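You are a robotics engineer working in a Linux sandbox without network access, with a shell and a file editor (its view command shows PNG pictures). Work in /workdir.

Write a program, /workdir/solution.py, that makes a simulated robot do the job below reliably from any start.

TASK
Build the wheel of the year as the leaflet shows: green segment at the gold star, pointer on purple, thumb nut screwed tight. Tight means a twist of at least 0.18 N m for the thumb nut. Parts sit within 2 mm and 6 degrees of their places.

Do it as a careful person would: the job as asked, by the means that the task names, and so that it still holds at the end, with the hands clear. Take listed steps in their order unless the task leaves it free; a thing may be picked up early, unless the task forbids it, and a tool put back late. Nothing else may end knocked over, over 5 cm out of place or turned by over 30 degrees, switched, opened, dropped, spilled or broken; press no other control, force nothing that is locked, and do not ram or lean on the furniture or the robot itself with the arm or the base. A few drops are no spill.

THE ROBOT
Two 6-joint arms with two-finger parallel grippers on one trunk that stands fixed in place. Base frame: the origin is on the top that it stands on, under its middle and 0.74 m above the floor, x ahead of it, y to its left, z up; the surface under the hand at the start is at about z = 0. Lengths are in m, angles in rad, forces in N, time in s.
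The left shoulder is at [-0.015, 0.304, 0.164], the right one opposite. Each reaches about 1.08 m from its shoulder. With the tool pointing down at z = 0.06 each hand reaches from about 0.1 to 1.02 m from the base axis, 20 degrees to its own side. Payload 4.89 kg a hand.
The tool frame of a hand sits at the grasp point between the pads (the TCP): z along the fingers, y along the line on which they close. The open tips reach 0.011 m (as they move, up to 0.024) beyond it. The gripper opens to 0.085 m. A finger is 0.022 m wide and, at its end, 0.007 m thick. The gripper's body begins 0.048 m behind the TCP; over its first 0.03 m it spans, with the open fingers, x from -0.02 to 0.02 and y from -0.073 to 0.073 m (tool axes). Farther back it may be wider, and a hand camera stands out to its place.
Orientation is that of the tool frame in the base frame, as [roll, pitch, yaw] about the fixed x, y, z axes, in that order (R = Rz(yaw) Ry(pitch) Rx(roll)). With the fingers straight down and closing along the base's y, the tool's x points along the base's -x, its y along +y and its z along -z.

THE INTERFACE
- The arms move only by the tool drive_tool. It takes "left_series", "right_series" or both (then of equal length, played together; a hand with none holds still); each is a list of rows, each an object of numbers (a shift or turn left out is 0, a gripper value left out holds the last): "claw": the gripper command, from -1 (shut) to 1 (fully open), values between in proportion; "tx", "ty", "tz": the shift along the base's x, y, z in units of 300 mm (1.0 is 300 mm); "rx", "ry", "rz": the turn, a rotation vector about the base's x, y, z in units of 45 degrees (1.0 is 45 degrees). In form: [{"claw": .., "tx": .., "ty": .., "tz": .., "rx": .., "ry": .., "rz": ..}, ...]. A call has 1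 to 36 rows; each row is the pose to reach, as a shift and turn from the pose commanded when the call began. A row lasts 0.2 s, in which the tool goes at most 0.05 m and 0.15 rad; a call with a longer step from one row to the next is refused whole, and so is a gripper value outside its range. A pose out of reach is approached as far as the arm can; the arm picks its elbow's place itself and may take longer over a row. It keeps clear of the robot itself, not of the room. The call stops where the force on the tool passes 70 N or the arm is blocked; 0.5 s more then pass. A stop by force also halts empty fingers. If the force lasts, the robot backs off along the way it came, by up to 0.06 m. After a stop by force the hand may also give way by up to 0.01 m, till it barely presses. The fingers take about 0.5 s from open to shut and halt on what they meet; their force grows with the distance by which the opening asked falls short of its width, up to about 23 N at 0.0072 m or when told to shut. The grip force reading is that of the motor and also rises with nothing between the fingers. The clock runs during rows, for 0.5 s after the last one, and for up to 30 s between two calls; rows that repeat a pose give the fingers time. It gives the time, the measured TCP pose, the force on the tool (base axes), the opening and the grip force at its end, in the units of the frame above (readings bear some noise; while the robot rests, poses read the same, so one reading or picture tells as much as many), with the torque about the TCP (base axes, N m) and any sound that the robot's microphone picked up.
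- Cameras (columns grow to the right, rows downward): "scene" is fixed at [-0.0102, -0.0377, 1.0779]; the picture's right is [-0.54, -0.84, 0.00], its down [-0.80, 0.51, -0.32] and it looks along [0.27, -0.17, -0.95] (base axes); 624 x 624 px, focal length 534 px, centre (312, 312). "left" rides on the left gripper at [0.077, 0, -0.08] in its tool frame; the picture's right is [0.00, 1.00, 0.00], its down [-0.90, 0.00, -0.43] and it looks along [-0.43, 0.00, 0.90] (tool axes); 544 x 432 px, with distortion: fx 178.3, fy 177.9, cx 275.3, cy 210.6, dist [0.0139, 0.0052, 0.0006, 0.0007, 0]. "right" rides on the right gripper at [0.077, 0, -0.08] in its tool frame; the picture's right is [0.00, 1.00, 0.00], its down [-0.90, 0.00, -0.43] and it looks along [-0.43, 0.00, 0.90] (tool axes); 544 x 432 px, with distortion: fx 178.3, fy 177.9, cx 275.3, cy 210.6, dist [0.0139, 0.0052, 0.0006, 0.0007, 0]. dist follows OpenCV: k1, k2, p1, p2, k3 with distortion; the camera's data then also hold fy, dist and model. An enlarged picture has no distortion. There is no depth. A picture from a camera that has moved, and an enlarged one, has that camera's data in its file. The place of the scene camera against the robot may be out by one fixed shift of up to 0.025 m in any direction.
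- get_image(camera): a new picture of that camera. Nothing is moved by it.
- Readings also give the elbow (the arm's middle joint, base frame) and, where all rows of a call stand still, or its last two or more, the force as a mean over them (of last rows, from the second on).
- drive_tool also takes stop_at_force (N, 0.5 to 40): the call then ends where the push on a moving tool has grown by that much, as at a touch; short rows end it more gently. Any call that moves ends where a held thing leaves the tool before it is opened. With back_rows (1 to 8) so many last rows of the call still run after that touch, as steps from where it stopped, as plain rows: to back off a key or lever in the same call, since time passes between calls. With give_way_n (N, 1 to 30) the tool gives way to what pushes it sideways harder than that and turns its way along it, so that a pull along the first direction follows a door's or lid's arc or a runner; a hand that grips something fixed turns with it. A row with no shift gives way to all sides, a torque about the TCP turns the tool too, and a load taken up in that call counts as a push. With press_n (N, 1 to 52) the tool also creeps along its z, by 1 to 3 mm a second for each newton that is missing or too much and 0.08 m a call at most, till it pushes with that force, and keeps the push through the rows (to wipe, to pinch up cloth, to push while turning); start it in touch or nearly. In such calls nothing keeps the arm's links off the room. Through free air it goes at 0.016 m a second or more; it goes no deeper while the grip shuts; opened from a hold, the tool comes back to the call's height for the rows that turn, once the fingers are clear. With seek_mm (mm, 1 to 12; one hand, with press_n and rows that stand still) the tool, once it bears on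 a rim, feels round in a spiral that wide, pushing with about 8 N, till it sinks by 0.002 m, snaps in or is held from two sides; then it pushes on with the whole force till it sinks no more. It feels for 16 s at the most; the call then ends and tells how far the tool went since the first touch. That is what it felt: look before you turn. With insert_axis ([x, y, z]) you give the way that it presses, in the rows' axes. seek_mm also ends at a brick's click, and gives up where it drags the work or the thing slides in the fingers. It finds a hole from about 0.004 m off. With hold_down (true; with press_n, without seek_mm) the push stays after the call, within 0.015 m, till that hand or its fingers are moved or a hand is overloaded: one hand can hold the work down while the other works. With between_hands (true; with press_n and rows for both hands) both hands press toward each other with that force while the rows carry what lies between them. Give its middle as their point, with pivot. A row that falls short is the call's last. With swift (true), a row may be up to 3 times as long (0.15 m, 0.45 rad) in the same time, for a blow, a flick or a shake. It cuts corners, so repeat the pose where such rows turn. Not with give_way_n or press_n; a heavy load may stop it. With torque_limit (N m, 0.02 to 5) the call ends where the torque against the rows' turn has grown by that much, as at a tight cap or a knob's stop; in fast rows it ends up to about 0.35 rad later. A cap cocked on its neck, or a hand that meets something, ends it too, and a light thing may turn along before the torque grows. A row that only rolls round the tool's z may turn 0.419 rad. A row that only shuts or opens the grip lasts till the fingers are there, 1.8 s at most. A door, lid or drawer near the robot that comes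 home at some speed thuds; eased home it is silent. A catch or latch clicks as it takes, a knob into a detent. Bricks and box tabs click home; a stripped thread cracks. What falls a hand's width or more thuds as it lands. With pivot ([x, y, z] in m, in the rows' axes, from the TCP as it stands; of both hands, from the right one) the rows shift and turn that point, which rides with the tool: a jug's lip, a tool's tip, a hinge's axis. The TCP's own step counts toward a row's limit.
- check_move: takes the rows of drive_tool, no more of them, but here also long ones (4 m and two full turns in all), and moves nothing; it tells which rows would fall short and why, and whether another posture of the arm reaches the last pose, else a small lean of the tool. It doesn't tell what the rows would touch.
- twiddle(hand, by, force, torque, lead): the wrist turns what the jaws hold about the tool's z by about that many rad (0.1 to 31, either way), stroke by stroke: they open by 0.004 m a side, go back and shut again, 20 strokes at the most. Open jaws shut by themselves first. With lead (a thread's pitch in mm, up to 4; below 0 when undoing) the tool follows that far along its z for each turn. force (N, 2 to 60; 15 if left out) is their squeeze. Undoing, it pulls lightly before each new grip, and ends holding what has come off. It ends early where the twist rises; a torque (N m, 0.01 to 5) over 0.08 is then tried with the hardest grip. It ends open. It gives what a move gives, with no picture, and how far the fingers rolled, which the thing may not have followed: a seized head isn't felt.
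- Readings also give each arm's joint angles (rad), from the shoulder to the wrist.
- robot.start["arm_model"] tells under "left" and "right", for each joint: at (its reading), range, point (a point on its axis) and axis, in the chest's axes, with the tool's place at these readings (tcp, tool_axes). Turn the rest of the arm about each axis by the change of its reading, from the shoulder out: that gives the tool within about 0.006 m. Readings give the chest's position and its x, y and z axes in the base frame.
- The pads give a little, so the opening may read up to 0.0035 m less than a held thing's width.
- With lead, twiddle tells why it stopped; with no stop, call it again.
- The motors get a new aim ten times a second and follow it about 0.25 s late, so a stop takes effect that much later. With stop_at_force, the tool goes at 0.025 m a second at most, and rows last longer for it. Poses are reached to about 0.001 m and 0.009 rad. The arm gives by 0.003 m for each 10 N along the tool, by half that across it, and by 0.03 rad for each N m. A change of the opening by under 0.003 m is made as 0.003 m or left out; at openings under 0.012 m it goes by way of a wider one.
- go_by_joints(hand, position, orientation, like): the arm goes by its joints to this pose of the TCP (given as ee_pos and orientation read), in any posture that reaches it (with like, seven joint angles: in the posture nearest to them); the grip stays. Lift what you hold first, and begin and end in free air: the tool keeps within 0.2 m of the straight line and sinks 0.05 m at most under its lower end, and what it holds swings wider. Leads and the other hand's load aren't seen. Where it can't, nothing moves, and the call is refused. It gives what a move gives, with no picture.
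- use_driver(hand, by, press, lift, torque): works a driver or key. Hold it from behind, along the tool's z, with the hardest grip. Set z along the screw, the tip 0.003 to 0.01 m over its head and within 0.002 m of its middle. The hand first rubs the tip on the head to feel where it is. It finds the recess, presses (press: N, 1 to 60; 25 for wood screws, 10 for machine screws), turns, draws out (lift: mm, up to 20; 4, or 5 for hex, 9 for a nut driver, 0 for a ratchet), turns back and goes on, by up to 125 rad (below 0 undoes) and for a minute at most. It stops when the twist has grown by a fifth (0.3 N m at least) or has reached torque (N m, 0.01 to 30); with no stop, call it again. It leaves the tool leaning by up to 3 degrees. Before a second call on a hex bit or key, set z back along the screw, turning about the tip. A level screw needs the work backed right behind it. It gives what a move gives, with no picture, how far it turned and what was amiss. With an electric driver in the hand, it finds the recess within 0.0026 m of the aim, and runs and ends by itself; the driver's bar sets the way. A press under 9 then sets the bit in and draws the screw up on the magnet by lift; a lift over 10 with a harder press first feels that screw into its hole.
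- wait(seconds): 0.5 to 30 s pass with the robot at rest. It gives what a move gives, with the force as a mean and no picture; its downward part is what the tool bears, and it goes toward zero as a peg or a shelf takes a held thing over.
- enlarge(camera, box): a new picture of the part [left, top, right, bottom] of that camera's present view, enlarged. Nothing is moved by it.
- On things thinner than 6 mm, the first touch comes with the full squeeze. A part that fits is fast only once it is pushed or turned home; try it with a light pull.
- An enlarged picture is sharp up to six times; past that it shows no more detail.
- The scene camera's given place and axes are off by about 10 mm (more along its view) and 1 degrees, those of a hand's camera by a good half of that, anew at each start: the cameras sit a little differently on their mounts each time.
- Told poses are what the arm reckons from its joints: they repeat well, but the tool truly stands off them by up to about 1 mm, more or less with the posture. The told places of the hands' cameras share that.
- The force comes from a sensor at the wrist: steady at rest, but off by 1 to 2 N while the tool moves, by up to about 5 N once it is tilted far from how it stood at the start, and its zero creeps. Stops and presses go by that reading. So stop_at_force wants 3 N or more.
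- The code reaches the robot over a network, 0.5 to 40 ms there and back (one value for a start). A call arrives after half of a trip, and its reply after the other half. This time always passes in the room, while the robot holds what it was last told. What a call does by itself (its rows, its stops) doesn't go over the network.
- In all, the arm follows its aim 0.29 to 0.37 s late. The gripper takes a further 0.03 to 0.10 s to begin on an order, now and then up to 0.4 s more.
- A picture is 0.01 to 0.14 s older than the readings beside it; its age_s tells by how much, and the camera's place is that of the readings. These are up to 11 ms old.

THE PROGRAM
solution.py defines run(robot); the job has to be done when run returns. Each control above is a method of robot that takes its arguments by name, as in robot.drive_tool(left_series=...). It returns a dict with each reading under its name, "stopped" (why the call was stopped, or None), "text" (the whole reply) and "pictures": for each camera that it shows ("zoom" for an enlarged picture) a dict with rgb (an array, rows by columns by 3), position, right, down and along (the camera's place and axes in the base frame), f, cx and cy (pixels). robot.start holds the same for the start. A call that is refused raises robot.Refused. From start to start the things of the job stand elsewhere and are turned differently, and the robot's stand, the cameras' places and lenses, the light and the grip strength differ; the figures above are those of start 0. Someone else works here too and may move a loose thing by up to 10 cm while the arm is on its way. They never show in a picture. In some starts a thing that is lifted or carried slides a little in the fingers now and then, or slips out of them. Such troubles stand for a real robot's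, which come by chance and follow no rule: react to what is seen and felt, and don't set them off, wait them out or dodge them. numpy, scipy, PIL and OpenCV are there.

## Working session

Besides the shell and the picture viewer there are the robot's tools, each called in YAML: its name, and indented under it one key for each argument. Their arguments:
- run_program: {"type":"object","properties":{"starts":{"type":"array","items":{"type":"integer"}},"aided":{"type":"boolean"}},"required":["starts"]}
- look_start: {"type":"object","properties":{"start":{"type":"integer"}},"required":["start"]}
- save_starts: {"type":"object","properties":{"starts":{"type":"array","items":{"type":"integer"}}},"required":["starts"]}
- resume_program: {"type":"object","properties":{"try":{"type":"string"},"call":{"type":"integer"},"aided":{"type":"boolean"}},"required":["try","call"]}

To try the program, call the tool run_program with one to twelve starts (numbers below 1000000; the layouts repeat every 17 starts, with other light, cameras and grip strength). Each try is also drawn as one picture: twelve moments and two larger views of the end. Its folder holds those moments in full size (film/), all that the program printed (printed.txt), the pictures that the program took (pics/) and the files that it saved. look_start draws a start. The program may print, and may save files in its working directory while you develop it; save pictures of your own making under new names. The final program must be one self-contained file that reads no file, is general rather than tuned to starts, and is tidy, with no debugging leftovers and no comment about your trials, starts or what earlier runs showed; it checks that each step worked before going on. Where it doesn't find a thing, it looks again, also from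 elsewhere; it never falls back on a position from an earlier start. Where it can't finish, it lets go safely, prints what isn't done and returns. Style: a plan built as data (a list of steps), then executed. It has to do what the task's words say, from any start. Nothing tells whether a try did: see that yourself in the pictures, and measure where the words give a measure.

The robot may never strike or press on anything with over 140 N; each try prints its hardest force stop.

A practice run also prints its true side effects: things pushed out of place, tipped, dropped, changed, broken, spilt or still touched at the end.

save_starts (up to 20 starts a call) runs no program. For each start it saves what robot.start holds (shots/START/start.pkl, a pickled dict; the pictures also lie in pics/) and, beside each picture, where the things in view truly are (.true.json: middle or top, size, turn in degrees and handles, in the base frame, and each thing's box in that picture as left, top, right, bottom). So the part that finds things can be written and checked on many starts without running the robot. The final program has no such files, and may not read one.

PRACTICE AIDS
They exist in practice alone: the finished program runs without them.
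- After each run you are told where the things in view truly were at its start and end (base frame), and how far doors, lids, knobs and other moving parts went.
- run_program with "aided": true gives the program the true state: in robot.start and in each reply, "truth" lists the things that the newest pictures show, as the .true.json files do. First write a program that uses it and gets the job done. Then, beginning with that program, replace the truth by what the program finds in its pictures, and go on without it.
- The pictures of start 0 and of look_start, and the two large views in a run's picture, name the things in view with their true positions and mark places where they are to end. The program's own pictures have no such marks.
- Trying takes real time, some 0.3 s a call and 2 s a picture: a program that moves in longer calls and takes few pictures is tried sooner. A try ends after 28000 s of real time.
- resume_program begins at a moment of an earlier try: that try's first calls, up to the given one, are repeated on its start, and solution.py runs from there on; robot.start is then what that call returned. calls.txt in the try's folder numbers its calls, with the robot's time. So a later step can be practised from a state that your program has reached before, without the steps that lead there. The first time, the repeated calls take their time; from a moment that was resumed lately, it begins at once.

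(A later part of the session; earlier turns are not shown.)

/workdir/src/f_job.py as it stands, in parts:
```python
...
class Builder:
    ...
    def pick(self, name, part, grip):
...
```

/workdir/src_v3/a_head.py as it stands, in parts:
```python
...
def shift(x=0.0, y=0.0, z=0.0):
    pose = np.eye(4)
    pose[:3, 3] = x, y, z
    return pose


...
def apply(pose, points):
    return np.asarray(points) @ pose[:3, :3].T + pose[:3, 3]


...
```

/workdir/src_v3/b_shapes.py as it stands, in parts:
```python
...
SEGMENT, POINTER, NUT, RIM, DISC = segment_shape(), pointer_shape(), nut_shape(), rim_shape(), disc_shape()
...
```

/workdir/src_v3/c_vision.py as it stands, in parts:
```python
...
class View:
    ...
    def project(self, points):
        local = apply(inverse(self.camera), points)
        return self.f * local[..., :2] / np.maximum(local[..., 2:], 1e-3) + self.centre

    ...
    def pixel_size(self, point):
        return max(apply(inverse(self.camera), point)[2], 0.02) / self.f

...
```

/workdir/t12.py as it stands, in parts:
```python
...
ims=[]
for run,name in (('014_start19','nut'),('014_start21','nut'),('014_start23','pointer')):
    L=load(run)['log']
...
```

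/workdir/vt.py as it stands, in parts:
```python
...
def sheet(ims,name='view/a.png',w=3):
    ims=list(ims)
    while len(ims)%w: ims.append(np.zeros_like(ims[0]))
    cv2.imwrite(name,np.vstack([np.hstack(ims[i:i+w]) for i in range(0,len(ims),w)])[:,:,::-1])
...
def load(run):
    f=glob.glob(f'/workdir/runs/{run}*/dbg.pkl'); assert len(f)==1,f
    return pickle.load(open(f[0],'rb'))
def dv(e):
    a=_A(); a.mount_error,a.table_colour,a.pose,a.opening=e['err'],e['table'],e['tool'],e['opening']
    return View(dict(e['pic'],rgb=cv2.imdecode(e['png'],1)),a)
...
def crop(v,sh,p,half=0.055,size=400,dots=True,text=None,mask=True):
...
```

run_program:
  starts: [51,52,54,56,58,59,60,62,66,67]
  aided: true

```text
start 51: the program ran to its end; ended at 581 s after 284 calls; force stops 0; side effects: none; picture: runs/018_start51/film.png
truly, at the start (base frame, m): slate disc middle [0.279, -0.092, 0.027], turned -94.0 degrees; yule segment middle [0.084, -0.174, 0.008], turned -53.0 degrees; imbolc segment middle [0.246, 0.211, 0.008], turned -122.0 degrees; ostara segment middle [0.348, -0.44, 0.008], turned -168.0 degrees; beltane segment middle [0.123, 0.101, 0.008], turned -79.0 degrees; litha segment middle [0.335, 0.099, 0.008], turned -87.0 degrees; lammas segment middle [0.203, -0.441, 0.008], turned -1.0 degrees; mabon segment middle [0.129, 0.217, 0.008], turned 12.0 degrees; samhain segment middle [0.243, -0.291, 0.008], turned -75.0 degrees; pointer middle [0.432, 0.107, 0.005], turned -132.0 degrees; thumb nut middle [0.387, -0.317, 0.009], turned -50.0 degrees; leaflet middle [0.619, -0.031, 0.133], turned -82.0 degrees; glitter jar middle [0.46, -0.65, 0.026], turned -90.0 degrees; pigment bottle middle [0.4, -0.72, 0.061], turned -90.0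 degrees; pigment bottle middle [0.32, -0.7, 0.061], turned -98.0 degrees
truly, at the end (base frame, m): slate disc middle [0.277, -0.093, 0.027], turned -94.0 degrees; yule segment middle [0.353, -0.098, 0.024], turned -94.0 degrees; imbolc segment middle [0.327, -0.151, 0.024], turned -139.0 degrees; ostara segment middle [0.272, -0.17, 0.024], turned 176.0 degrees; beltane segment middle [0.219, -0.143, 0.024], turned 131.0 degrees; litha segment middle [0.2, -0.088, 0.024], turned 86.0 degrees; lammas segment middle [0.227, -0.034, 0.024], turned 41.0 degrees; mabon segment middle [0.282, -0.016, 0.024], turned -4.0 degrees; samhain segment middle [0.335, -0.043, 0.024], turned -49.0 degrees; pointer middle [0.295, -0.077, 0.038], turned -49.0 degrees; thumb nut middle [0.277, -0.093, 0.051], turned -104.0 degrees; journal middle [0.34, 0.491, 0.009], turned -101.0 degrees; glitter jar middle [0.46, -0.65, 0.026], turned -90.0 degrees; pigment bottle middle [0.32, -0.7, 0.061], turned -98.0 degrees
mount white - from close by, this is not the white part
The wheel is built: segments and pointer seen in place, thumb nut tight.
real 1115 s, 71 views

start 52: the program ran to its end; ended at 657 s after 300 calls; force stops 0; side effects: none; picture: runs/018_start52/film.png
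truly, at the start (base frame, m): slate disc middle [0.259, -0.042, 0.027], turned -94.0 degrees; imbolc segment middle [0.398, 0.305, 0.008], turned 57.0 degrees; ostara segment middle [0.416, -0.394, 0.008], turned 6.0 degrees; beltane segment middle [0.169, 0.16, 0.008], turned -100.0 degrees; litha segment middle [0.301, 0.171, 0.008], turned 78.0 degrees; lammas segment middle [0.237, -0.426, 0.008], turned 110.0 degrees; mabon segment middle [0.233, 0.327, 0.008], turned 6.0 degrees; samhain segment middle [0.31, -0.288, 0.008], turned -87.0 degrees; pointer middle [0.508, 0.207, 0.005], turned 115.0 degrees; thumb nut middle [0.39, -0.244, 0.009], turned -105.0 degrees; leaflet middle [0.573, -0.085, 0.133], turned -96.0 degrees; glitter jar middle [0.46, -0.6, 0.026], turned -90.0 degrees; pigment bottle middle [0.4, -0.67, 0.061], turned -90.0 degrees; pigment bottle middle [0.32, -0.65, 0.061], turned -98.0 degrees
truly, at the end (base frame, m): slate disc middle [0.258, -0.043, 0.027], turned -94.0 degrees; yule segment middle [0.334, -0.048, 0.024], turned -94.0 degrees; imbolc segment middle [0.308, -0.101, 0.024], turned -140.0 degrees; ostara segment middle [0.252, -0.12, 0.024], turned 176.0 degrees; beltane segment middle [0.2, -0.094, 0.024], turned 131.0 degrees; litha segment middle [0.181, -0.038, 0.024], turned 86.0 degrees; lammas segment middle [0.207, 0.015, 0.024], turned 41.0 degrees; mabon segment middle [0.263, 0.034, 0.024], turned -4.0 degrees; samhain segment middle [0.316, 0.007, 0.024], turned -50.0 degrees; pointer middle [0.276, -0.027, 0.038], turned -50.0 degrees; thumb nut middle [0.258, -0.043, 0.051], turned -115.0 degrees; journal middle [0.34, 0.54, 0.009], turned -101.0 degrees; glitter jar middle [0.46, -0.6, 0.026], turned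 -90.0 degrees; pigment bottle middle [0.32, -0.65, 0.061], turned -98.0 degrees; pigment bottle middle [0.4, -0.67, 0.061], turned -90.0 degrees; leaflet middle [0.573, -0.085, 0.133], turned -96.0 degrees
mount green - the part was not where it had been seen
The wheel is built: segments and pointer seen in place, thumb nut tight.
real 1207 s, 74 views

start 54: the program ran to its end; ended at 700 s after 371 calls; force stops 0; side effects: none; picture: runs/018_start54/film.png
truly, at the start (base frame, m): slate disc middle [0.27, 0.055, 0.027], turned -93.0 degrees; yule segment middle [0.223, -0.154, 0.008], turned 68.0 degrees; imbolc segment middle [0.376, 0.364, 0.008], turned -130.0 degrees; ostara segment middle [0.312, -0.263, 0.008], turned 38.0 degrees; beltane segment middle [0.085, 0.235, 0.008], turned 2.0 degrees; litha segment middle [0.332, 0.248, 0.008], turned -93.0 degrees; lammas segment middle [0.022, -0.193, 0.008], turned 30.0 degrees; mabon segment middle [0.171, 0.355, 0.008], turned 94.0 degrees; samhain segment middle [0.387, -0.159, 0.008], turned -80.0 degrees; pointer middle [0.483, 0.283, 0.005], turned -39.0 degrees; thumb nut middle [0.42, -0.262, 0.009], turned -60.0 degrees; leaflet middle [0.629, -0.018, 0.133], turned -106.0 degrees; glitter jar middle [0.51, -0.5, 0.026], turned -90.0 degrees
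truly, at the end (base frame, m): slate disc middle [0.269, 0.054, 0.027], turned -93.0 degrees; yule segment middle [0.346, 0.05, 0.024], turned -93.0 degrees; imbolc segment middle [0.32, -0.003, 0.024], turned -138.0 degrees; ostara segment middle [0.265, -0.022, 0.024], turned 177.0 degrees; beltane segment middle [0.212, 0.003, 0.024], turned 131.0 degrees; litha segment middle [0.192, 0.058, 0.024], turned 87.0 degrees; lammas segment middle [0.218, 0.112, 0.024], turned 42.0 degrees; mabon segment middle [0.274, 0.131, 0.024], turned -3.0 degrees; samhain segment middle [0.326, 0.106, 0.024], turned -48.0 degrees; pointer middle [0.287, 0.07, 0.038], turned 131.0 degrees; thumb nut middle [0.269, 0.054, 0.051], turned -94.0 degrees; pigment bottle middle [0.37, -0.55, 0.061], turned -98.0 degrees; pigment bottle middle [0.45, -0.57, 0.061], turned -90.0 degrees; glitter jar middle [0.51, -0.5, 0.026], turned -90.0 degrees; journal middle [0.39, 0.64, 0.009], turned -101.0 degrees
mount pointer - the part has slipped from the fingers
mount pointer - the part was not where it had been seen
The wheel is built: segments and pointer seen in place, thumb nut tight.
real 1220 s, 85 views

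start 56: the program ran to its end; ended at 577 s after 284 calls; force stops 0; side effects: none; picture: runs/018_start56/film.png
truly, at the start (base frame, m): slate disc middle [0.335, -0.105, 0.027], turned -87.0 degrees; yule segment middle [0.24, -0.3, 0.008], turned -82.0 degrees; imbolc segment middle [0.285, 0.22, 0.008], turned 8.0 degrees; ostara segment middle [0.233, -0.527, 0.008], turned 82.0 degrees; beltane segment middle [0.167, 0.105, 0.008], turned -105.0 degrees; litha segment middle [0.297, 0.147, 0.008], turned 178.0 degrees; lammas segment middle [0.208, -0.401, 0.008], turned -122.0 degrees; mabon segment middle [0.122, 0.229, 0.008], turned 113.0 degrees; samhain segment middle [0.42, -0.313, 0.008], turned -75.0 degrees; pointer middle [0.452, 0.125, 0.005], turned -155.0 degrees; thumb nut middle [0.385, -0.413, 0.009], turned -157.0 degrees; leaflet middle [0.63, -0.135, 0.133], turned -84.0 degrees; pigment bottle middle [0.37, -0.7, 0.061], turned -98.0 degrees; pigment bottle middle [0.45, -0.72, 0.061], turned -90.0 degrees; glitter jar middle [0.51, -0.65, 0.026], turned -90.0 degrees
truly, at the end (base frame, m): slate disc middle [0.334, -0.105, 0.027], turned -87.0 degrees; yule segment middle [0.411, -0.101, 0.024], turned -87.0 degrees; imbolc segment middle [0.391, -0.157, 0.024], turned -132.0 degrees; ostara segment middle [0.338, -0.182, 0.024], turned -177.0 degrees; beltane segment middle [0.283, -0.163, 0.024], turned 138.0 degrees; litha segment middle [0.257, -0.109, 0.024], turned 94.0 degrees; lammas segment middle [0.276, -0.054, 0.024], turned 48.0 degrees; mabon segment middle [0.33, -0.028, 0.024], turned 3.0 degrees; samhain segment middle [0.385, -0.048, 0.024], turned -42.0 degrees; pointer middle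 [0.35, -0.087, 0.038], turned -42.0 degrees; thumb nut middle [0.334, -0.105, 0.051], turned -175.0 degrees; journal middle [0.39, 0.491, 0.009], turned -101.0 degrees; leaflet middle [0.63, -0.135, 0.133], turned -84.0 degrees; pigment bottle middle [0.37, -0.7, 0.061], turned -98.0 degrees; glitter jar middle [0.51, -0.65, 0.026], turned -90.0 degrees
The wheel is built: segments and pointer seen in place, thumb nut tight.
real 1079 s, 70 views

start 58: the program ran to its end; ended at 571 s after 288 calls; force stops 0; side effects: none; picture: runs/018_start58/film.png
truly, at the start (base frame, m): slate disc middle [0.271, 0.01, 0.027], turned -87.0 degrees; yule segment middle [0.195, -0.209, 0.008], turned -82.0 degrees; imbolc segment middle [0.383, 0.314, 0.008], turned 4.0 degrees; ostara segment middle [0.491, -0.298, 0.008], turned 74.0 degrees; beltane segment middle [0.161, 0.213, 0.008], turned 152.0 degrees; litha segment middle [0.455, 0.108, 0.008], turned -70.0 degrees; lammas segment middle [0.177, -0.338, 0.008], turned 30.0 degrees; mabon segment middle [0.139, 0.298, 0.008], turned 6.0 degrees; samhain segment middle [0.359, -0.221, 0.008], turned -106.0 degrees; pointer middle [0.428, 0.215, 0.005], turned 91.0 degrees; thumb nut middle [0.443, -0.164, 0.009], turned 131.0 degrees; leaflet middle [0.641, 0.043, 0.133], turned -84.0 degrees; glitter jar middle [0.51, -0.55, 0.026], turned -90.0 degrees; pigment bottle middle [0.45, -0.62, 0.061], turned -90.0 degrees
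truly, at the end (base frame, m): slate disc middle [0.271, 0.009, 0.027], turned -87.0 degrees; yule segment middle [0.347, 0.013, 0.024], turned -87.0 degrees; imbolc segment middle [0.328, -0.043, 0.024], turned -132.0 degrees; ostara segment middle [0.275, -0.068, 0.024], turned -177.0 degrees; beltane segment middle [0.219, -0.048, 0.024], turned 138.0 degrees; litha segment middle [0.194, 0.005, 0.024], turned 93.0 degrees; lammas segment middle [0.213, 0.06, 0.024], turned 48.0 degrees; mabon segment middle [0.266, 0.085, 0.024], turned 3.0 degrees; samhain segment middle [0.322, 0.066, 0.024], turned -42.0 degrees; pointer middle [0.287, 0.027, 0.038], turned -42.0 degrees; thumb nut middle [0.271, 0.009, 0.051], turned 115.0 degrees; pigment bottle middle [0.37, -0.6, 0.061], turned -98.0 degrees; glitter jar middle [0.51, -0.55, 0.026], turned -90.0 degrees; pigment bottle middle [0.45, -0.62, 0.061], turned -90.0 degrees; journal middle [0.39, 0.591, 0.009], turned -101.0 degrees
The wheel is built: segments and pointer seen in place, thumb nut tight.
real 1008 s, 72 views

start 59: the program ran to its end; ended at 616 s after 320 calls; force stops 0; side effects: none; picture: runs/018_start59/film.png
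truly, at the start (base frame, m): slate disc middle [0.361, 0.009, 0.027], turned -90.0 degrees; yule segment middle [0.104, -0.155, 0.008], turned -108.0 degrees; imbolc segment middle [0.384, 0.357, 0.008], turned -63.0 degrees; ostara segment middle [0.453, -0.334, 0.008], turned -150.0 degrees; beltane segment middle [0.114, 0.207, 0.008], turned 166.0 degrees; litha segment middle [0.311, 0.235, 0.008], turned -72.0 degrees; lammas segment middle [0.151, -0.31, 0.008], turned -78.0 degrees; mabon segment middle [0.191, 0.43, 0.008], turned -11.0 degrees; samhain segment middle [0.367, -0.198, 0.008], turned -105.0 degrees; pointer middle [0.461, 0.246, 0.005], turned 147.0 degrees; thumb nut middle [0.452, -0.198, 0.009], turned 23.0 degrees; leaflet middle [0.675, 0.03, 0.133], turned -95.0 degrees; glitter jar middle [0.51, -0.55, 0.026], turned -90.0 degrees; pigment bottle middle [0.45, -0.62, 0.061], turned -90.0 degrees; pigment bottle middle [0.37, -0.6, 0.061], turned -98.0 degrees
truly, at the end (base frame, m): slate disc middle [0.36, 0.008, 0.027], turned -90.0 degrees; yule segment middle [0.437, 0.008, 0.024], turned -90.0 degrees; imbolc segment middle [0.414, -0.047, 0.024], turned -135.0 degrees; ostara segment middle [0.359, -0.069, 0.024], turned 180.0 degrees; beltane segment middle [0.306, -0.046, 0.024], turned 134.0 degrees; litha segment middle [0.283, 0.009, 0.024], turned 90.0 degrees; lammas segment middle [0.306, 0.063, 0.024], turned 45.0 degrees; mabon segment middle [0.361, 0.085, 0.024], turned 0.0 degrees; samhain segment middle [0.415, 0.062, 0.024], turned -46.0 degrees; pointer middle [0.378, 0.025, 0.038], turned -46.0 degrees; thumb nut middle [0.36, 0.008, 0.051], turned 1.0 degrees; pigment bottle middle [0.37, -0.6, 0.061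], turned -98.0 degrees; glitter jar middle [0.51, -0.55, 0.026], turned -90.0 degrees; pigment bottle middle [0.45, -0.62, 0.061], turned -90.0 degrees; journal middle [0.39, 0.59, 0.009], turned -101.0 degrees
The wheel is built: segments and pointer seen in place, thumb nut tight.
real 1078 s, 76 views

start 60: the program ran to its end; ended at 629 s after 316 calls; force stops 0; side effects: none; picture: runs/018_start60/film.png
truly, at the start (base frame, m): slate disc middle [0.34, -0.006, 0.027], turned -94.0 degrees; yule segment middle [0.147, -0.161, 0.008], turned -92.0 degrees; imbolc segment middle [0.331, 0.371, 0.008], turned -71.0 degrees; ostara segment middle [0.357, -0.32, 0.008], turned -73.0 degrees; beltane segment middle [0.247, 0.206, 0.008], turned 140.0 degrees; litha segment middle [0.392, 0.182, 0.008], turned -87.0 degrees; lammas segment middle [0.167, -0.278, 0.008], turned -123.0 degrees; mabon segment middle [0.116, 0.277, 0.008], turned 57.0 degrees; samhain segment middle [0.364, -0.212, 0.008], turned -81.0 degrees; pointer middle [0.511, 0.322, 0.005], turned -6.0 degrees; thumb nut middle [0.456, -0.243, 0.009], turned -59.0 degrees; leaflet middle [0.655, 0.048, 0.133], turned -93.0 degrees; glitter jar middle [0.51, -0.55, 0.026], turned -90.0 degrees
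truly, at the end (base frame, m): slate disc middle [0.338, -0.006, 0.027], turned -95.0 degrees; yule segment middle [0.415, -0.012, 0.024], turned -95.0 degrees; imbolc segment middle [0.387, -0.064, 0.024], turned -140.0 degrees; ostara segment middle [0.332, -0.082, 0.024], turned 175.0 degrees; beltane segment middle [0.279, -0.056, 0.024], turned 130.0 degrees; litha segment middle [0.261, 0.001, 0.024], turned 85.0 degrees; lammas segment middle [0.288, 0.053, 0.024], turned 41.0 degrees; mabon segment middle [0.344, 0.071, 0.024], turned -5.0 degrees; samhain segment middle [0.396, 0.044, 0.024], turned -50.0 degrees; pointer middle [0.356, 0.011, 0.038], turned -50.0 degrees; thumb nut middle [0.338, -0.006, 0.051], turned -83.0 degrees; pigment bottle middle [0.37, -0.6, 0.061], turned -98.0 degrees; glitter jar middle [0.51, -0.55, 0.026], turned -90.0 degrees; pigment bottle middle [0.45, -0.62, 0.061], turned -90.0 degrees; journal middle [0.39, 0.59, 0.009], turned -101.0 degrees
mount green - the part was not where it had been seen
mount white - the part has slipped from the fingers
The wheel is built: segments and pointer seen in place, thumb nut tight.
real 1225 s, 80 views

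start 62: the program ran to its end; ended at 658 s after 358 calls; force stops 0; side effects: none; picture: runs/018_start62/film.png
truly, at the start (base frame, m): slate disc middle [0.289, 0.002, 0.027], turned -98.0 degrees; imbolc segment middle [0.38, 0.345, 0.008], turned -80.0 degrees; ostara segment middle [0.322, -0.305, 0.008], turned -148.0 degrees; beltane segment middle [0.198, 0.206, 0.008], turned -93.0 degrees; litha segment middle [0.3, 0.236, 0.008], turned -114.0 degrees; lammas segment middle [0.16, -0.322, 0.008], turned -44.0 degrees; mabon segment middle [0.173, 0.364, 0.008], turned 17.0 degrees; samhain segment middle [0.302, -0.201, 0.008], turned -109.0 degrees; pointer middle [0.381, 0.208, 0.005], turned 168.0 degrees; thumb nut middle [0.447, -0.218, 0.009], turned -117.0 degrees; leaflet middle [0.595, -0.096, 0.133], turned -94.0 degrees; glitter jar middle [0.51, -0.55, 0.026], turned -90.0 degrees; pigment bottle middle [0.45, -0.62, 0.061], turned -90.0 degrees
truly, at the end (base frame, m): slate disc middle [0.288, 0.001, 0.027], turned -98.0 degrees; yule segment middle [0.365, -0.009, 0.024], turned -98.0 degrees; imbolc segment middle [0.335, -0.061, 0.024], turned -143.0 degrees; ostara segment middle [0.278, -0.075, 0.024], turned 172.0 degrees; beltane segment middle [0.227, -0.045, 0.024], turned 127.0 degrees; litha segment middle [0.212, 0.012, 0.024], turned 82.0 degrees; lammas segment middle [0.242, 0.062, 0.024], turned 37.0 degrees; mabon segment middle [0.299, 0.077, 0.024], turned -8.0 degrees; samhain segment middle [0.35, 0.047, 0.024], turned -53.0 degrees; pointer middle [0.308, 0.015, 0.038], turned -53.0 degrees; thumb nut middle [0.288, 0.001, 0.051], turned -147.0 degrees; pigment bottle middle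 [0.37, -0.6, 0.061], turned -98.0 degrees; glitter jar middle [0.51, -0.55, 0.026], turned -90.0 degrees; pigment bottle middle [0.45, -0.62, 0.061], turned -90.0 degrees; journal middle [0.39, 0.591, 0.009], turned -101.0 degrees; leaflet middle [0.595, -0.096, 0.133], turned -94.0 degrees
mount red - the part was not where it had been seen
The wheel is built: segments and pointer seen in place, thumb nut tight.
real 1122 s, 76 views

start 66: the program ran to its end; ended at 765 s after 464 calls; force stops 0; side effects: none; picture: runs/018_start66/film.png
truly, at the start (base frame, m): slate disc middle [0.227, 0.002, 0.027], turned -97.0 degrees; yule segment middle [0.148, -0.235, 0.008], turned -88.0 degrees; imbolc segment middle [0.282, 0.349, 0.008], turned -126.0 degrees; ostara segment middle [0.272, -0.311, 0.008], turned -112.0 degrees; beltane segment middle [0.044, 0.194, 0.008], turned -169.0 degrees; litha segment middle [0.247, 0.233, 0.008], turned -71.0 degrees; lammas segment middle [0.019, -0.29, 0.008], turned 173.0 degrees; samhain segment middle [0.278, -0.199, 0.008], turned -93.0 degrees; pointer middle [0.515, 0.228, 0.005], turned 3.0 degrees; thumb nut middle [0.357, -0.19, 0.009], turned -79.0 degrees; leaflet middle [0.533, -0.081, 0.133], turned -98.0 degrees; glitter jar middle [0.41, -0.55, 0.026], turned -90.0 degrees
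truly, at the end (base frame, m): slate disc middle [0.226, 0.0, 0.027], turned -97.0 degrees; yule segment middle [0.302, -0.009, 0.024], turned -97.0 degrees; imbolc segment middle [0.273, -0.06, 0.024], turned -142.0 degrees; ostara segment middle [0.216, -0.076, 0.024], turned 173.0 degrees; beltane segment middle [0.165, -0.047, 0.024], turned 128.0 degrees; litha segment middle [0.149, 0.01, 0.024], turned 83.0 degrees; lammas segment middle [0.179, 0.061, 0.024], turned 38.0 degrees; mabon segment middle [0.236, 0.077, 0.024], turned -7.0 degrees; samhain segment middle [0.287, 0.048, 0.024], turned -53.0 degrees; pointer middle [0.245, 0.015, 0.038], turned -52.0 degrees; thumb nut middle [0.226, 0.0, 0.051], turned -102.0 degrees; glitter jar middle [0.41, -0.55, 0.026], turned -90.0 degrees; pigment bottle middle [0.35, -0.62, 0.061], turned -90.0 degrees; pigment bottle middle [0.27, -0.6, 0.061], turned -98.0 degrees; journal middle [0.29, 0.591, 0.009], turned -101.0 degrees; leaflet middle [0.533, -0.081, 0.133], turned -98.0 degrees
mount white - from close by, this is not the white part
mount blue - the fingers did not get round the blue part
mount blue - the part was not where it had been seen
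The wheel is built: segments and pointer seen in place, thumb nut tight.
real 1284 s, 83 views

start 67: the program ran to its end; ended at 667 s after 366 calls; force stops 0; side effects: none; picture: runs/018_start67/film.png
truly, at the start (base frame, m): slate disc middle [0.329, -0.048, 0.027], turned -92.0 degrees; yule segment middle [0.187, -0.243, 0.008], turned -46.0 degrees; imbolc segment middle [0.382, 0.285, 0.008], turned -86.0 degrees; ostara segment middle [0.412, -0.398, 0.008], turned 103.0 degrees; litha segment middle [0.298, 0.166, 0.008], turned -65.0 degrees; lammas segment middle [0.217, -0.444, 0.008], turned -100.0 degrees; samhain segment middle [0.289, -0.259, 0.008], turned -97.0 degrees; pointer middle [0.405, 0.179, 0.005], turned -176.0 degrees; thumb nut middle [0.44, -0.221, 0.009], turned -131.0 degrees; leaflet middle [0.642, -0.151, 0.133], turned -76.0 degrees; glitter jar middle [0.51, -0.6, 0.026], turned -90.0 degrees; pigment bottle middle [0.45, -0.67, 0.061], turned -90.0 degrees; pigment bottle middle [0.37, -0.65, 0.061], turned -98.0 degrees
truly, at the end (base frame, m): slate disc middle [0.327, -0.049, 0.027], turned -91.0 degrees; yule segment middle [0.404, -0.051, 0.024], turned -92.0 degrees; imbolc segment middle [0.38, -0.105, 0.024], turned -136.0 degrees; ostara segment middle [0.326, -0.125, 0.024], turned 179.0 degrees; beltane segment middle [0.272, -0.102, 0.024], turned 134.0 degrees; litha segment middle [0.25, -0.047, 0.024], turned 88.0 degrees; lammas segment middle [0.274, 0.007, 0.024], turned 43.0 degrees; mabon segment middle [0.329, 0.029, 0.024], turned -2.0 degrees; samhain segment middle [0.383, 0.004, 0.024], turned -47.0 degrees; pointer middle [0.345, -0.032, 0.038], turned -46.0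 degrees; thumb nut middle [0.327, -0.049, 0.051], turned -154.0 degrees; journal middle [0.39, 0.541, 0.009], turned -101.0 degrees; pigment bottle middle [0.37, -0.65, 0.061], turned -98.0 degrees; glitter jar middle [0.51, -0.6, 0.026], turned -90.0 degrees; pigment bottle middle [0.45, -0.67, 0.061], turned -90.0 degrees; leaflet middle [0.642, -0.151, 0.133], turned -76.0 degrees
mount green - the part has slipped from the fingers
mount red - the part has slipped from the fingers
The wheel is built: segments and pointer seen in place, thumb nut tight.
real 1202 s, 80 views
```

```bash
cd /workdir && python3 summ.py 018_start54 | grep -v '^$' | cut -c1-300; python3 summ.py 018_start66 | grep -v '^$' | cut -c1-400; awk '/== mount pointer/{f=1} /== mount nut/{f=0} f' runs/018_start54/log.txt | grep -v check: | cut -c1-220
```

```text
## 018_start54
40.2    mount [2.2, -2.5, -0.0, 0.3, 0.0, -0.3] disc [270.5, 54.2, 0.0, 0.0, 0.0, -3.2] missing [] 10
80.0    mount [-3.2, 2.2, 0.6, -0.3, -0.4, -0.5] disc [269.0, 56.2, -0.0, 0.0, 0.0, -3.1] missing [] 10
80.0 green: r(lean 0,w05) adj low38.4
104.9 white: l(lean 0,w05) adj low39.0
137.9 yellow: r(lean 0,w05) adj low39.0
168.2 pink: r(lean 0,w05) low44.4 low38.9
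211.0 orange: l(lean 0,w05) adj low39.5
245.8 red: l(lean 0,w05) slid[-1.4, -1.0, -3.6, 0.0, -0.4, 0.2] adj low47.1 low46.7 slid[0.1, 0.2, -4.1, 0.0, -0.0, -0.0] low46.6
291.6 blue: r(lean 30,w071) SET_DOWN l(lean 0,w05) low38.6
376.9 purple: r(lean 0,w05) adj low39.6
405.5 inspect:
407.5 pointer: l(lean 0,w036) SLIP@travel/place [452.4, 231.8, 88.1] !!the part has slipped from the fingers')
422.2 pointer: FIND_AGAIN found[492.9, 233.4, 0.0, 0.0, 0.0, 72.4] l(lean 0,w036) FIND_AGAIN found[447.4, 261.9, 0.0, 0.0, 0.0, 75.2] !!the part was not where it had been seen')
445.8 pointer: l(lean 0,w036) adj low67.5 low57.7
476.5 nut: r(lean 0,w03) low76.2 tw(6.283,)
529.0 tighten: h48.9 tw(17.802,) h45.5 tw(13.701,T) tw(0.0,T) h42.2
692.5 inspect:
   q: {'check_place': [0.01, 0.69, 0.8], 'measure_hold': [0.77, 0.79, 0.8], 'fit_disc': [0.59, 0.59, 0.72], 'is_seated': [0.73, 0.73, 0.73], 'nut_height': [0.89, 0.91, 0.94]}
## 018_start66
38.4    mount [1.4, 3.0, 0.3, 0.5, -0.3, -0.2] disc [227.4, 2.4, -0.0, 0.0, 0.0, -7.1] missing ['white', 'pink', 'blue'] 7
78.6    mount [3.7, 4.8, 1.4, 0.6, -0.1, 0.0] disc [226.9, 1.0, -0.0, 0.0, 0.0, -7.0] missing [] 10
78.6 green: l(lean 0,w05) low39.0
113.2 white: r(lean 0,w05) !!from close by, this is not the white part')
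133.1 white: r(lean 0,w05) low39.1
154.9 yellow: l(lean 0,w05) adj low39.9
189.2 pink: r(lean 0,w05) low39.2
227.0 orange: l(lean 0,w05) low39.0
262.2 red: l(lean 0,w071) SET_DOWN r(lean 0,w05) adj low39.3
349.3 blue: r(lean 0,w07) !!the fingers did not get round the blue part'
383.6 blue: r(lean 30,w07) SET_DOWN l(lean 0,w05) FIND_AGAIN found[129.4, 144.4, 0.0, 0.0, 0.0, -58.4] !!the part was not where it had been seen')
444.9 blue: l(lean 0,w05) low39.0
465.6 purple: r(lean 0,w05) adj low39.1
497.2 inspect:
499.2 pointer: l(lean 0,w036) slid[-2.3, -0.5, -2.1, -0.1, 2.0, 1.2] adj low65.0 low58.1
540.2 nut: r(lean 0,w03) adj low76.2 tw(6.283,)
593.5 tighten: h49.6 tw(17.279,) h45.6 tw(14.242,T) tw(0.454,T) h43.1
757.8 inspect:
   q: {'check_place': [0.47, 0.8, 0.82], 'measure_hold': [0.76, 0.78, 0.79], 'fit_disc': [0.66, 0.67, 0.71], 'is_seated': [0.63, 0.7, 0.72], 'nut_height': [0.8, 0.86, 0.88]}
 407.5 == mount pointer real 631
 407.5 == plan_grip pointer real 631
 412.3 drive r stand_aside/work_with 20 [388.6, -387.2, 360.0] w 0.0623 F [0.7, 0.7, 0.3] j6 -1.255  
 412.3    grip left [0.0, 0.0, 25.1, 0.0, 0.0, 0.0] 0.036 part [467.1, 265.7, 0.0, -0.0, -0.0, 51.2] (0.02-0.04j)
 415.1 drive l travel/pick 10 [467.6, 265.6, 90.1] w 0.0623 F [1.5, 0.1, -0.1] j6 0.939  
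 415.1   fit#64 check_place POINTER q=0.98 [468.6, 264.2, 0.0, -0.0, -0.0, 51.3] d [-0.2, -2.1, 0.0, -0.0, -0.0, 0.1]
 416.5 drive l pick/fetch 3 [467.9, 264.0, 39.6] w 0.0492 F [0.6, 0.4, 0.4] j6 0.953  
 416.5   fit#65 check_place POINTER q=0.94 [468.6, 263.9, 0.0, -0.0, -0.0, 51.2] d [-0.2, -0.2, 0.0, -0.0, -0.0, -0.1]
 418.3 drive l pick/fetch 5 [469.0, 264.2, 25.8] w 0.0492 F [1.0, 0.2, -0.6] j6 0.951  
 419.4 drive l set_opening/pick 1 [469.0, 264.3, 25.9] w 0.0347 F [0.7, -0.1, -0.2] j6 0.946  
 420.8 drive l pick/fetch 3 [469.2, 264.1, 50.5] w 0.0347 F [1.2, -0.1, -0.8] j6 0.946  
 422.2 drive l travel/place 17 [452.4, 231.8, 88.1] w 0.0 F [1.5, 0.0, -0.8] j6 1.014 stopped in row 4 (left hand): the held thing left the tool 
 422.2 !! mount Setback('the part has slipped from the fingers')
 422.2 == mount pointer real 648
 423.2 wait l clear_hand/mount 0 [452.4, 231.6, 88.1] w 0.0 F [1.3, -0.6, -0.2] j6 1.014  
 424.7 drive l set_opening/let_go 1 [452.4, 231.6, 88.0] w 0.0851 F [1.1, -0.4, -0.5] j6 1.014  
 426.2 drive l let_go/clear_hand 4 [452.2, 231.8, 148.2] w 0.0851 F [0.6, -0.4, -0.5] j6 1.014  
 426.2 == find_again real 652
 427.6 drive l travel/visit 3 [463.6, 248.6, 199.8] w 0.0851 F [1.2, 0.3, -0.4] j6 1.063  
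 430.6 drive l travel/visit 11 [471.8, 227.1, 200.2] w 0.0851 F [0.9, 0.4, -1.4] j6 -0.089  
 430.6    last part [492.9, 233.4, 0.0, 0.0, 0.0, 72.4] {(np.float64(0.42), np.float64(0.18), np.float64(0.28)): 0.42028985507246375, (np.float64(0.4), np.float64(0.24), np.float64(0.28)): 0.42028985507246375}
 430.6 == plan_grip pointer real 662
 430.6    grip left [0.0, 0.0, 25.1, 0.0, 0.0, 180.0] 0.036 part [492.9, 233.4, 0.0, 0.0, 0.0, 72.4] (0.04-0.05j)
 437.4 drive l travel/pick 16 [493.0, 233.4, 90.0] w 0.0851 F [0.5, -0.6, -0.9] j6 -1.754  
 437.4   fit#68 check_place POINTER q=0.84 [492.5, 233.9, 0.0, 0.0, 0.0, 72.2] d [0.4, 0.5, 0.0, 0.0, 0.0, -0.3]
 438.8 drive l pick/fetch 3 [492.4, 234.3, 40.3] w 0.0492 F [1.2, -0.8, -1.1] j6 -1.766  
 438.8   fit#69 check_place POINTER q=0.01 [493.5, 234.6, 0.0, 0.0, 0.0, 72.8] d [1.0, -0.8, -0.0, 0.0, 0.0, 0.7]
 438.8 == find_again real 672
 442.8 drive l travel/visit 16 [511.0, 226.1, 199.8] w 0.0492 F [0.9, 0.0, -0.4] j6 -0.272  
 445.8 drive l travel/visit 11 [492.2, 214.0, 199.9] w 0.0492 F [0.9, 0.4, -0.7] j6 -1.443  
 445.8    last part [447.4, 261.9, 0.0, 0.0, 0.0, 75.2] {(np.float64(0.44), np.float64(0.26), np.float64(0.28)): 0.33333333333333337, (np.float64(0.49), np.float64(0.29), np.float64(0.28)): 0.33333333333333337}
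 445.8 !! mount Setback('the part was not where it had been seen')
 445.8 == mount pointer real 683
 445.8 == plan_grip pointer real 683
 445.8    grip left [0.0, 0.0, 25.1, 0.0, 0.0, 0.0] 0.036 part [447.4, 261.9, 0.0, 0.0, 0.0, 75.2] (-0.01-0.02j)
 454.3 drive l travel/pick 24 [446.7, 261.5, 90.3] w 0.0492 F [-0.1, -0.7, -0.4] j6 1.372  
 454.3   fit#72 check_place POINTER q=0.85 [447.3, 261.8, 0.0, -0.0, -0.0, 75.2] d [-0.1, 0.1, 0.0, -0.0, -0.0, 0.0]
 455.7 drive l pick/fetch 3 [448.2, 261.6, 39.9] w 0.0492 F [0.4, 0.0, 0.3] j6 1.377  
 455.7   fit#73 check_place POINTER q=0.80 [446.8, 261.7, 0.0, -0.0, -0.0, 75.2] d [-0.3, 0.4, 0.0, 0.0, -0.0, -0.0]
 457.5 drive l pick/fetch 5 [446.1, 261.9, 25.6] w 0.0492 F [1.2, 0.0, 0.0] j6 1.37  
 459.3 drive l set_opening/pick 1 [446.1, 261.9, 25.6] w 0.0347 F [1.1, 0.2, 0.2] j6 1.37  
 460.6 drive l pick/fetch 3 [446.7, 262.2, 50.7] w 0.0347 F [1.1, -0.4, -0.9] j6 1.37  
 464.4 drive l travel/place 15 [267.6, 56.7, 87.0] w 0.0347 F [1.3, -0.3, -0.4] j6 1.459  
 464.4   fit#74 measure_hold POINTER q=0.79 [267.4, 56.0, 62.6, -0.4, 0.3, 41.7] d [-0.6, 0.5, 1.2, -0.0, 0.6, -0.4]
 464.4   fit#74 fit_disc DISC q=0.87 [270.2, 54.4, -0.0, 0.0, 0.0, -3.3] d [1.3, -1.9, -0.0, -0.0, 0.0, -0.2]
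 465.7 drive l line_up/place 2 [270.9, 54.5, 86.7] w 0.0347 F [0.7, -0.1, -0.7] j6 1.461  
 465.7   fit#75 measure_hold POINTER q=0.81 [270.4, 53.8, 62.8, 0.1, 0.3, 41.9] d [-0.3, 0.0, 0.5, -0.0, 0.1, 0.2]
 465.7   fit#75 fit_disc DISC q=0.92 [270.2, 54.6, -0.0, 0.0, 0.0, -3.2] d [-0.0, 0.2, -0.0, -0.0, 0.0, 0.0]
 467.9 drive l lower_home/place 9 [270.7, 55.4, 67.5] w 0.0347 F [1.1, -0.8, 0.6] j6 1.464 stopped in row 5 (left hand): the force on the tool changed by as much as was asked 
 473.9 drive l lower_home/place 3 [269.2, 53.9, 57.7] w 0.0347 F [1.4, -0.4, 1.1] j6 1.468 stopped in row 3 (left hand): it sank and bears again, or is held from two sides the left tool went since the first touch: [-0.00
 475.0 drive l set_opening/let_go 1 [269.2, 53.9, 57.6] w 0.0467 F [0.9, -0.3, 0.0] j6 1.468  
 476.5 drive l let_go/mount 4 [269.3, 53.7, 117.8] w 0.0467 F [0.7, 0.1, -0.7] j6 1.468  
 476.5   fit#76 is_seated POINTER q=0.75 [270.4, 54.0, 33.0, 0.0, 0.0, 41.5] d [-0.2, -0.6, 0.0, -0.0, -0.0, -0.3]
```

```bash
cd /workdir && cat > t14.py <<'EOF'
from vt import *
L=load('018_start54')['log']
t0=[float(l.split()[0]) for l in open('runs/018_start54/log.txt') if '== mount pointer' in l][0]
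t1=[float(l.split()[0]) for l in open('runs/018_start54/log.txt') if '== mount nut' in l][0]
ims=[]
for e in L:
    if t0<e['t']<=t1:
        v=dv(e); t=e['truth']['pointer']; c=t['centre']; print(e['t'],e['tag'],t)
        ims.append(crop(v,NUT,shift(c[0],c[1],c[2]-0.012),half=0.06,dots=False,size=300,text=f'{e["tag"]} {e["t"]:.0f} tilt {t.get("tilt")}'))
sheet(ims,w=4)
EOF
python3 t14.py | cut -c1-250
```

```text
415.1 check_place {'name': 'pointer', 'centre': [0.483, 0.283, 0.005], 'size': [0.035, 0.083, 0.01], 'yaw': -39.0, 'tilt': 0, 'foot_top_z': [0.0, 0.01]}
416.5 check_place {'name': 'pointer', 'centre': [0.483, 0.283, 0.005], 'size': [0.035, 0.083, 0.01], 'yaw': -39.0, 'tilt': 0, 'foot_top_z': [0.0, 0.01]}
427.6 look_round {'name': 'pointer', 'centre': [0.499, 0.257, 0.005], 'size': [0.035, 0.083, 0.01], 'yaw': 162.0, 'tilt': 180, 'foot_top_z': [0.0, 0.01]}
430.6 look_round {'name': 'pointer', 'centre': [0.499, 0.257, 0.005], 'size': [0.035, 0.083, 0.01], 'yaw': 162.0, 'tilt': 180, 'foot_top_z': [0.0, 0.01]}
437.4 check_place {'name': 'pointer', 'centre': [0.499, 0.257, 0.005], 'size': [0.035, 0.083, 0.01], 'yaw': 162.0, 'tilt': 180, 'foot_top_z': [0.0, 0.01]}
438.8 check_place {'name': 'pointer', 'centre': [0.453, 0.286, 0.005], 'size': [0.035, 0.083, 0.01], 'yaw': 165.0, 'tilt': 180, 'foot_top_z': [0.0, 0.01]}
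442.8 look_round {'name': 'pointer', 'centre': [0.453, 0.286, 0.005], 'size': [0.035, 0.083, 0.01], 'yaw': 165.0, 'tilt': 180, 'foot_top_z': [0.0, 0.01]}
445.8 look_round {'name': 'pointer', 'centre': [0.453, 0.286, 0.005], 'size': [0.035, 0.083, 0.01], 'yaw': 165.0, 'tilt': 180, 'foot_top_z': [0.0, 0.01]}
454.3 check_place {'name': 'pointer', 'centre': [0.453, 0.286, 0.005], 'size': [0.035, 0.083, 0.01], 'yaw': 165.0, 'tilt': 180, 'foot_top_z': [0.0, 0.01]}
455.7 check_place {'name': 'pointer', 'centre': [0.453, 0.286, 0.005], 'size': [0.035, 0.083, 0.01], 'yaw': 165.0, 'tilt': 180, 'foot_top_z': [0.0, 0.01]}
464.4 line_up {'name': 'pointer', 'centre': [0.287, 0.074, 0.066], 'size': [0.035, 0.083, 0.01], 'yaw': 132.0, 'tilt': 180, 'foot_top_z': [0.061, 0.071]}
465.7 line_up {'name': 'pointer', 'centre': [0.29, 0.072, 0.066], 'size': [0.035, 0.083, 0.01], 'yaw': 132.0, 'tilt': 179, 'foot_top_z': [0.061, 0.072]}
476.5 mount {'name': 'pointer', 'centre': [0.288, 0.071, 0.038], 'size': [0.035, 0.083, 0.01], 'yaw': 131.0, 'tilt': 180, 'foot_top_z': [0.033, 0.043]}
```

View /workdir/view/a.png

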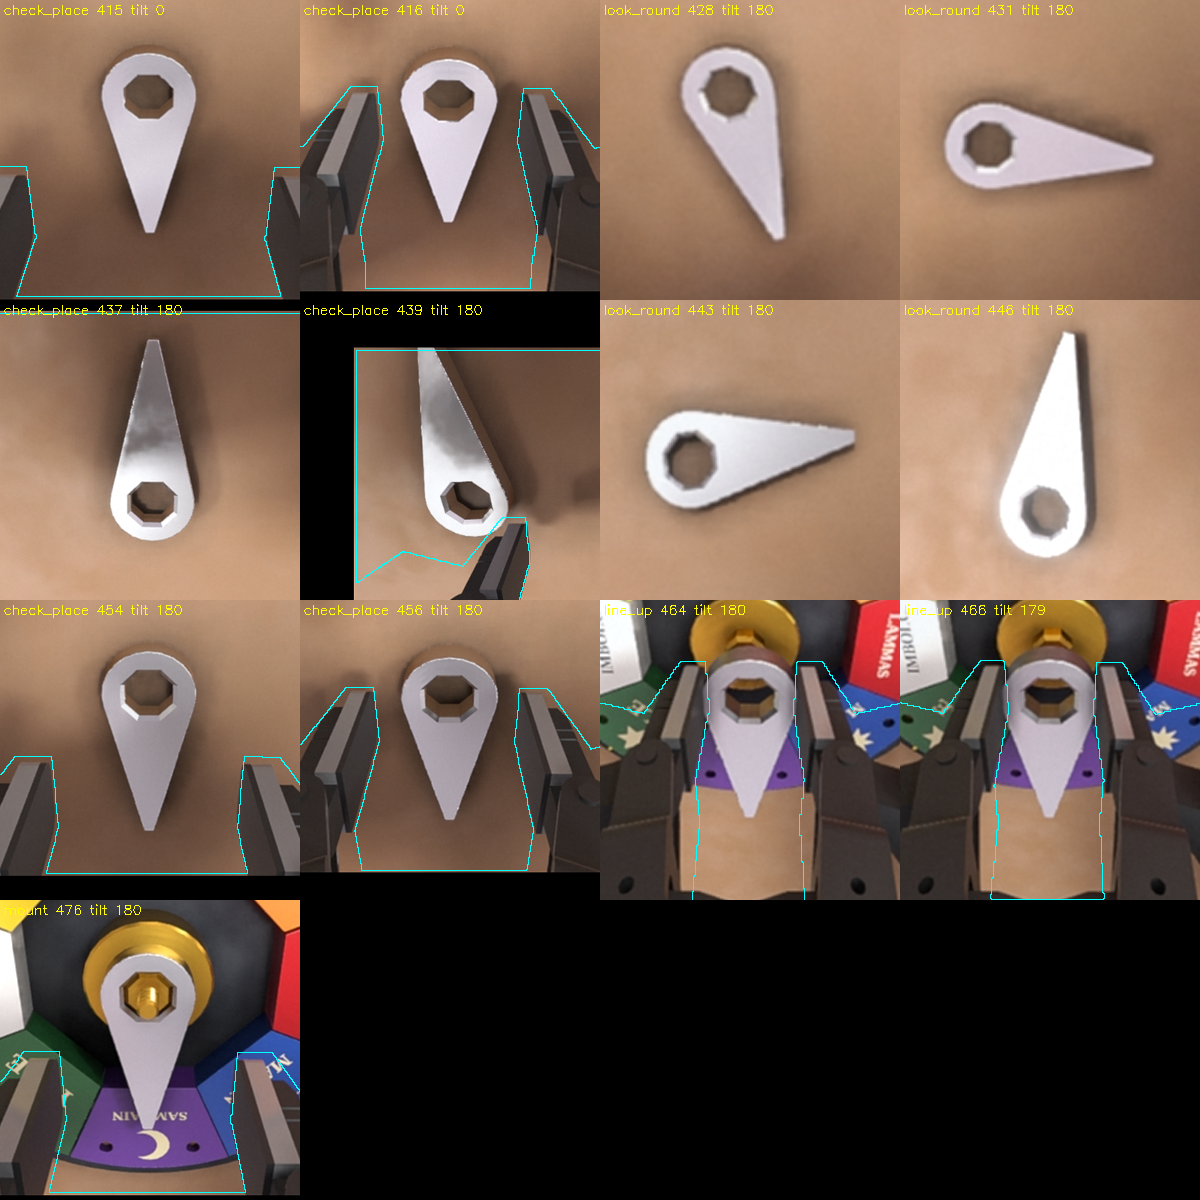

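```bash
cd /workdir && cat > t15.py <<'EOF'
from vt import *
def rect(v,pose,h,half=0.02,n=400):
    ax=np.linspace(-half,half,n); x,y=np.meshgrid(ax,ax)
    pts=apply(pose,np.stack([x,y,np.full_like(x,h)],-1))
    im=v.pick(v.rgb,v.project(pts)).copy()
    for r in range(-20,21):
        u=int(n/2+r*n/40); cv2.line(im,(u,0),(u,8 if r%5 else 16),(0,255,0),1)
    return im
ims=[]
for run,nm,sel in (('018_start54','POINTER',lambda e:e['t'] in(416.5,455.7)),('018_start54','NUT',lambda e:e['t']>476),('014_start21','NUT',lambda e:e['t']>670),('018_start66','NUT',lambda e:1),('018_start56','NUT',lambda e:1)):
    es=[(e,f) for e in load(run)['log'] if e['tag']=='check_place' and sel(e) for f in e['fits'] if f[0]==nm]
    for e,f in es[-2:] if nm=='POINTER' else es[-1:]:
        v=dv(e); sh=globals()[nm]; im=rect(v,f[2],sh.height)
        cv2.putText(im,f"{run} tilt {e['truth']['pointer' if nm=='POINTER' else 'thumb nut']['tilt']} q{f[3]:.2f} {v.pixel_size(f[2][:3,3])*1000:.2f}",(3,390),0,0.5,(0,255,255),1); ims.append(im)
sheet(ims)
EOF
python3 t15.py
```

```text
(no output)
```

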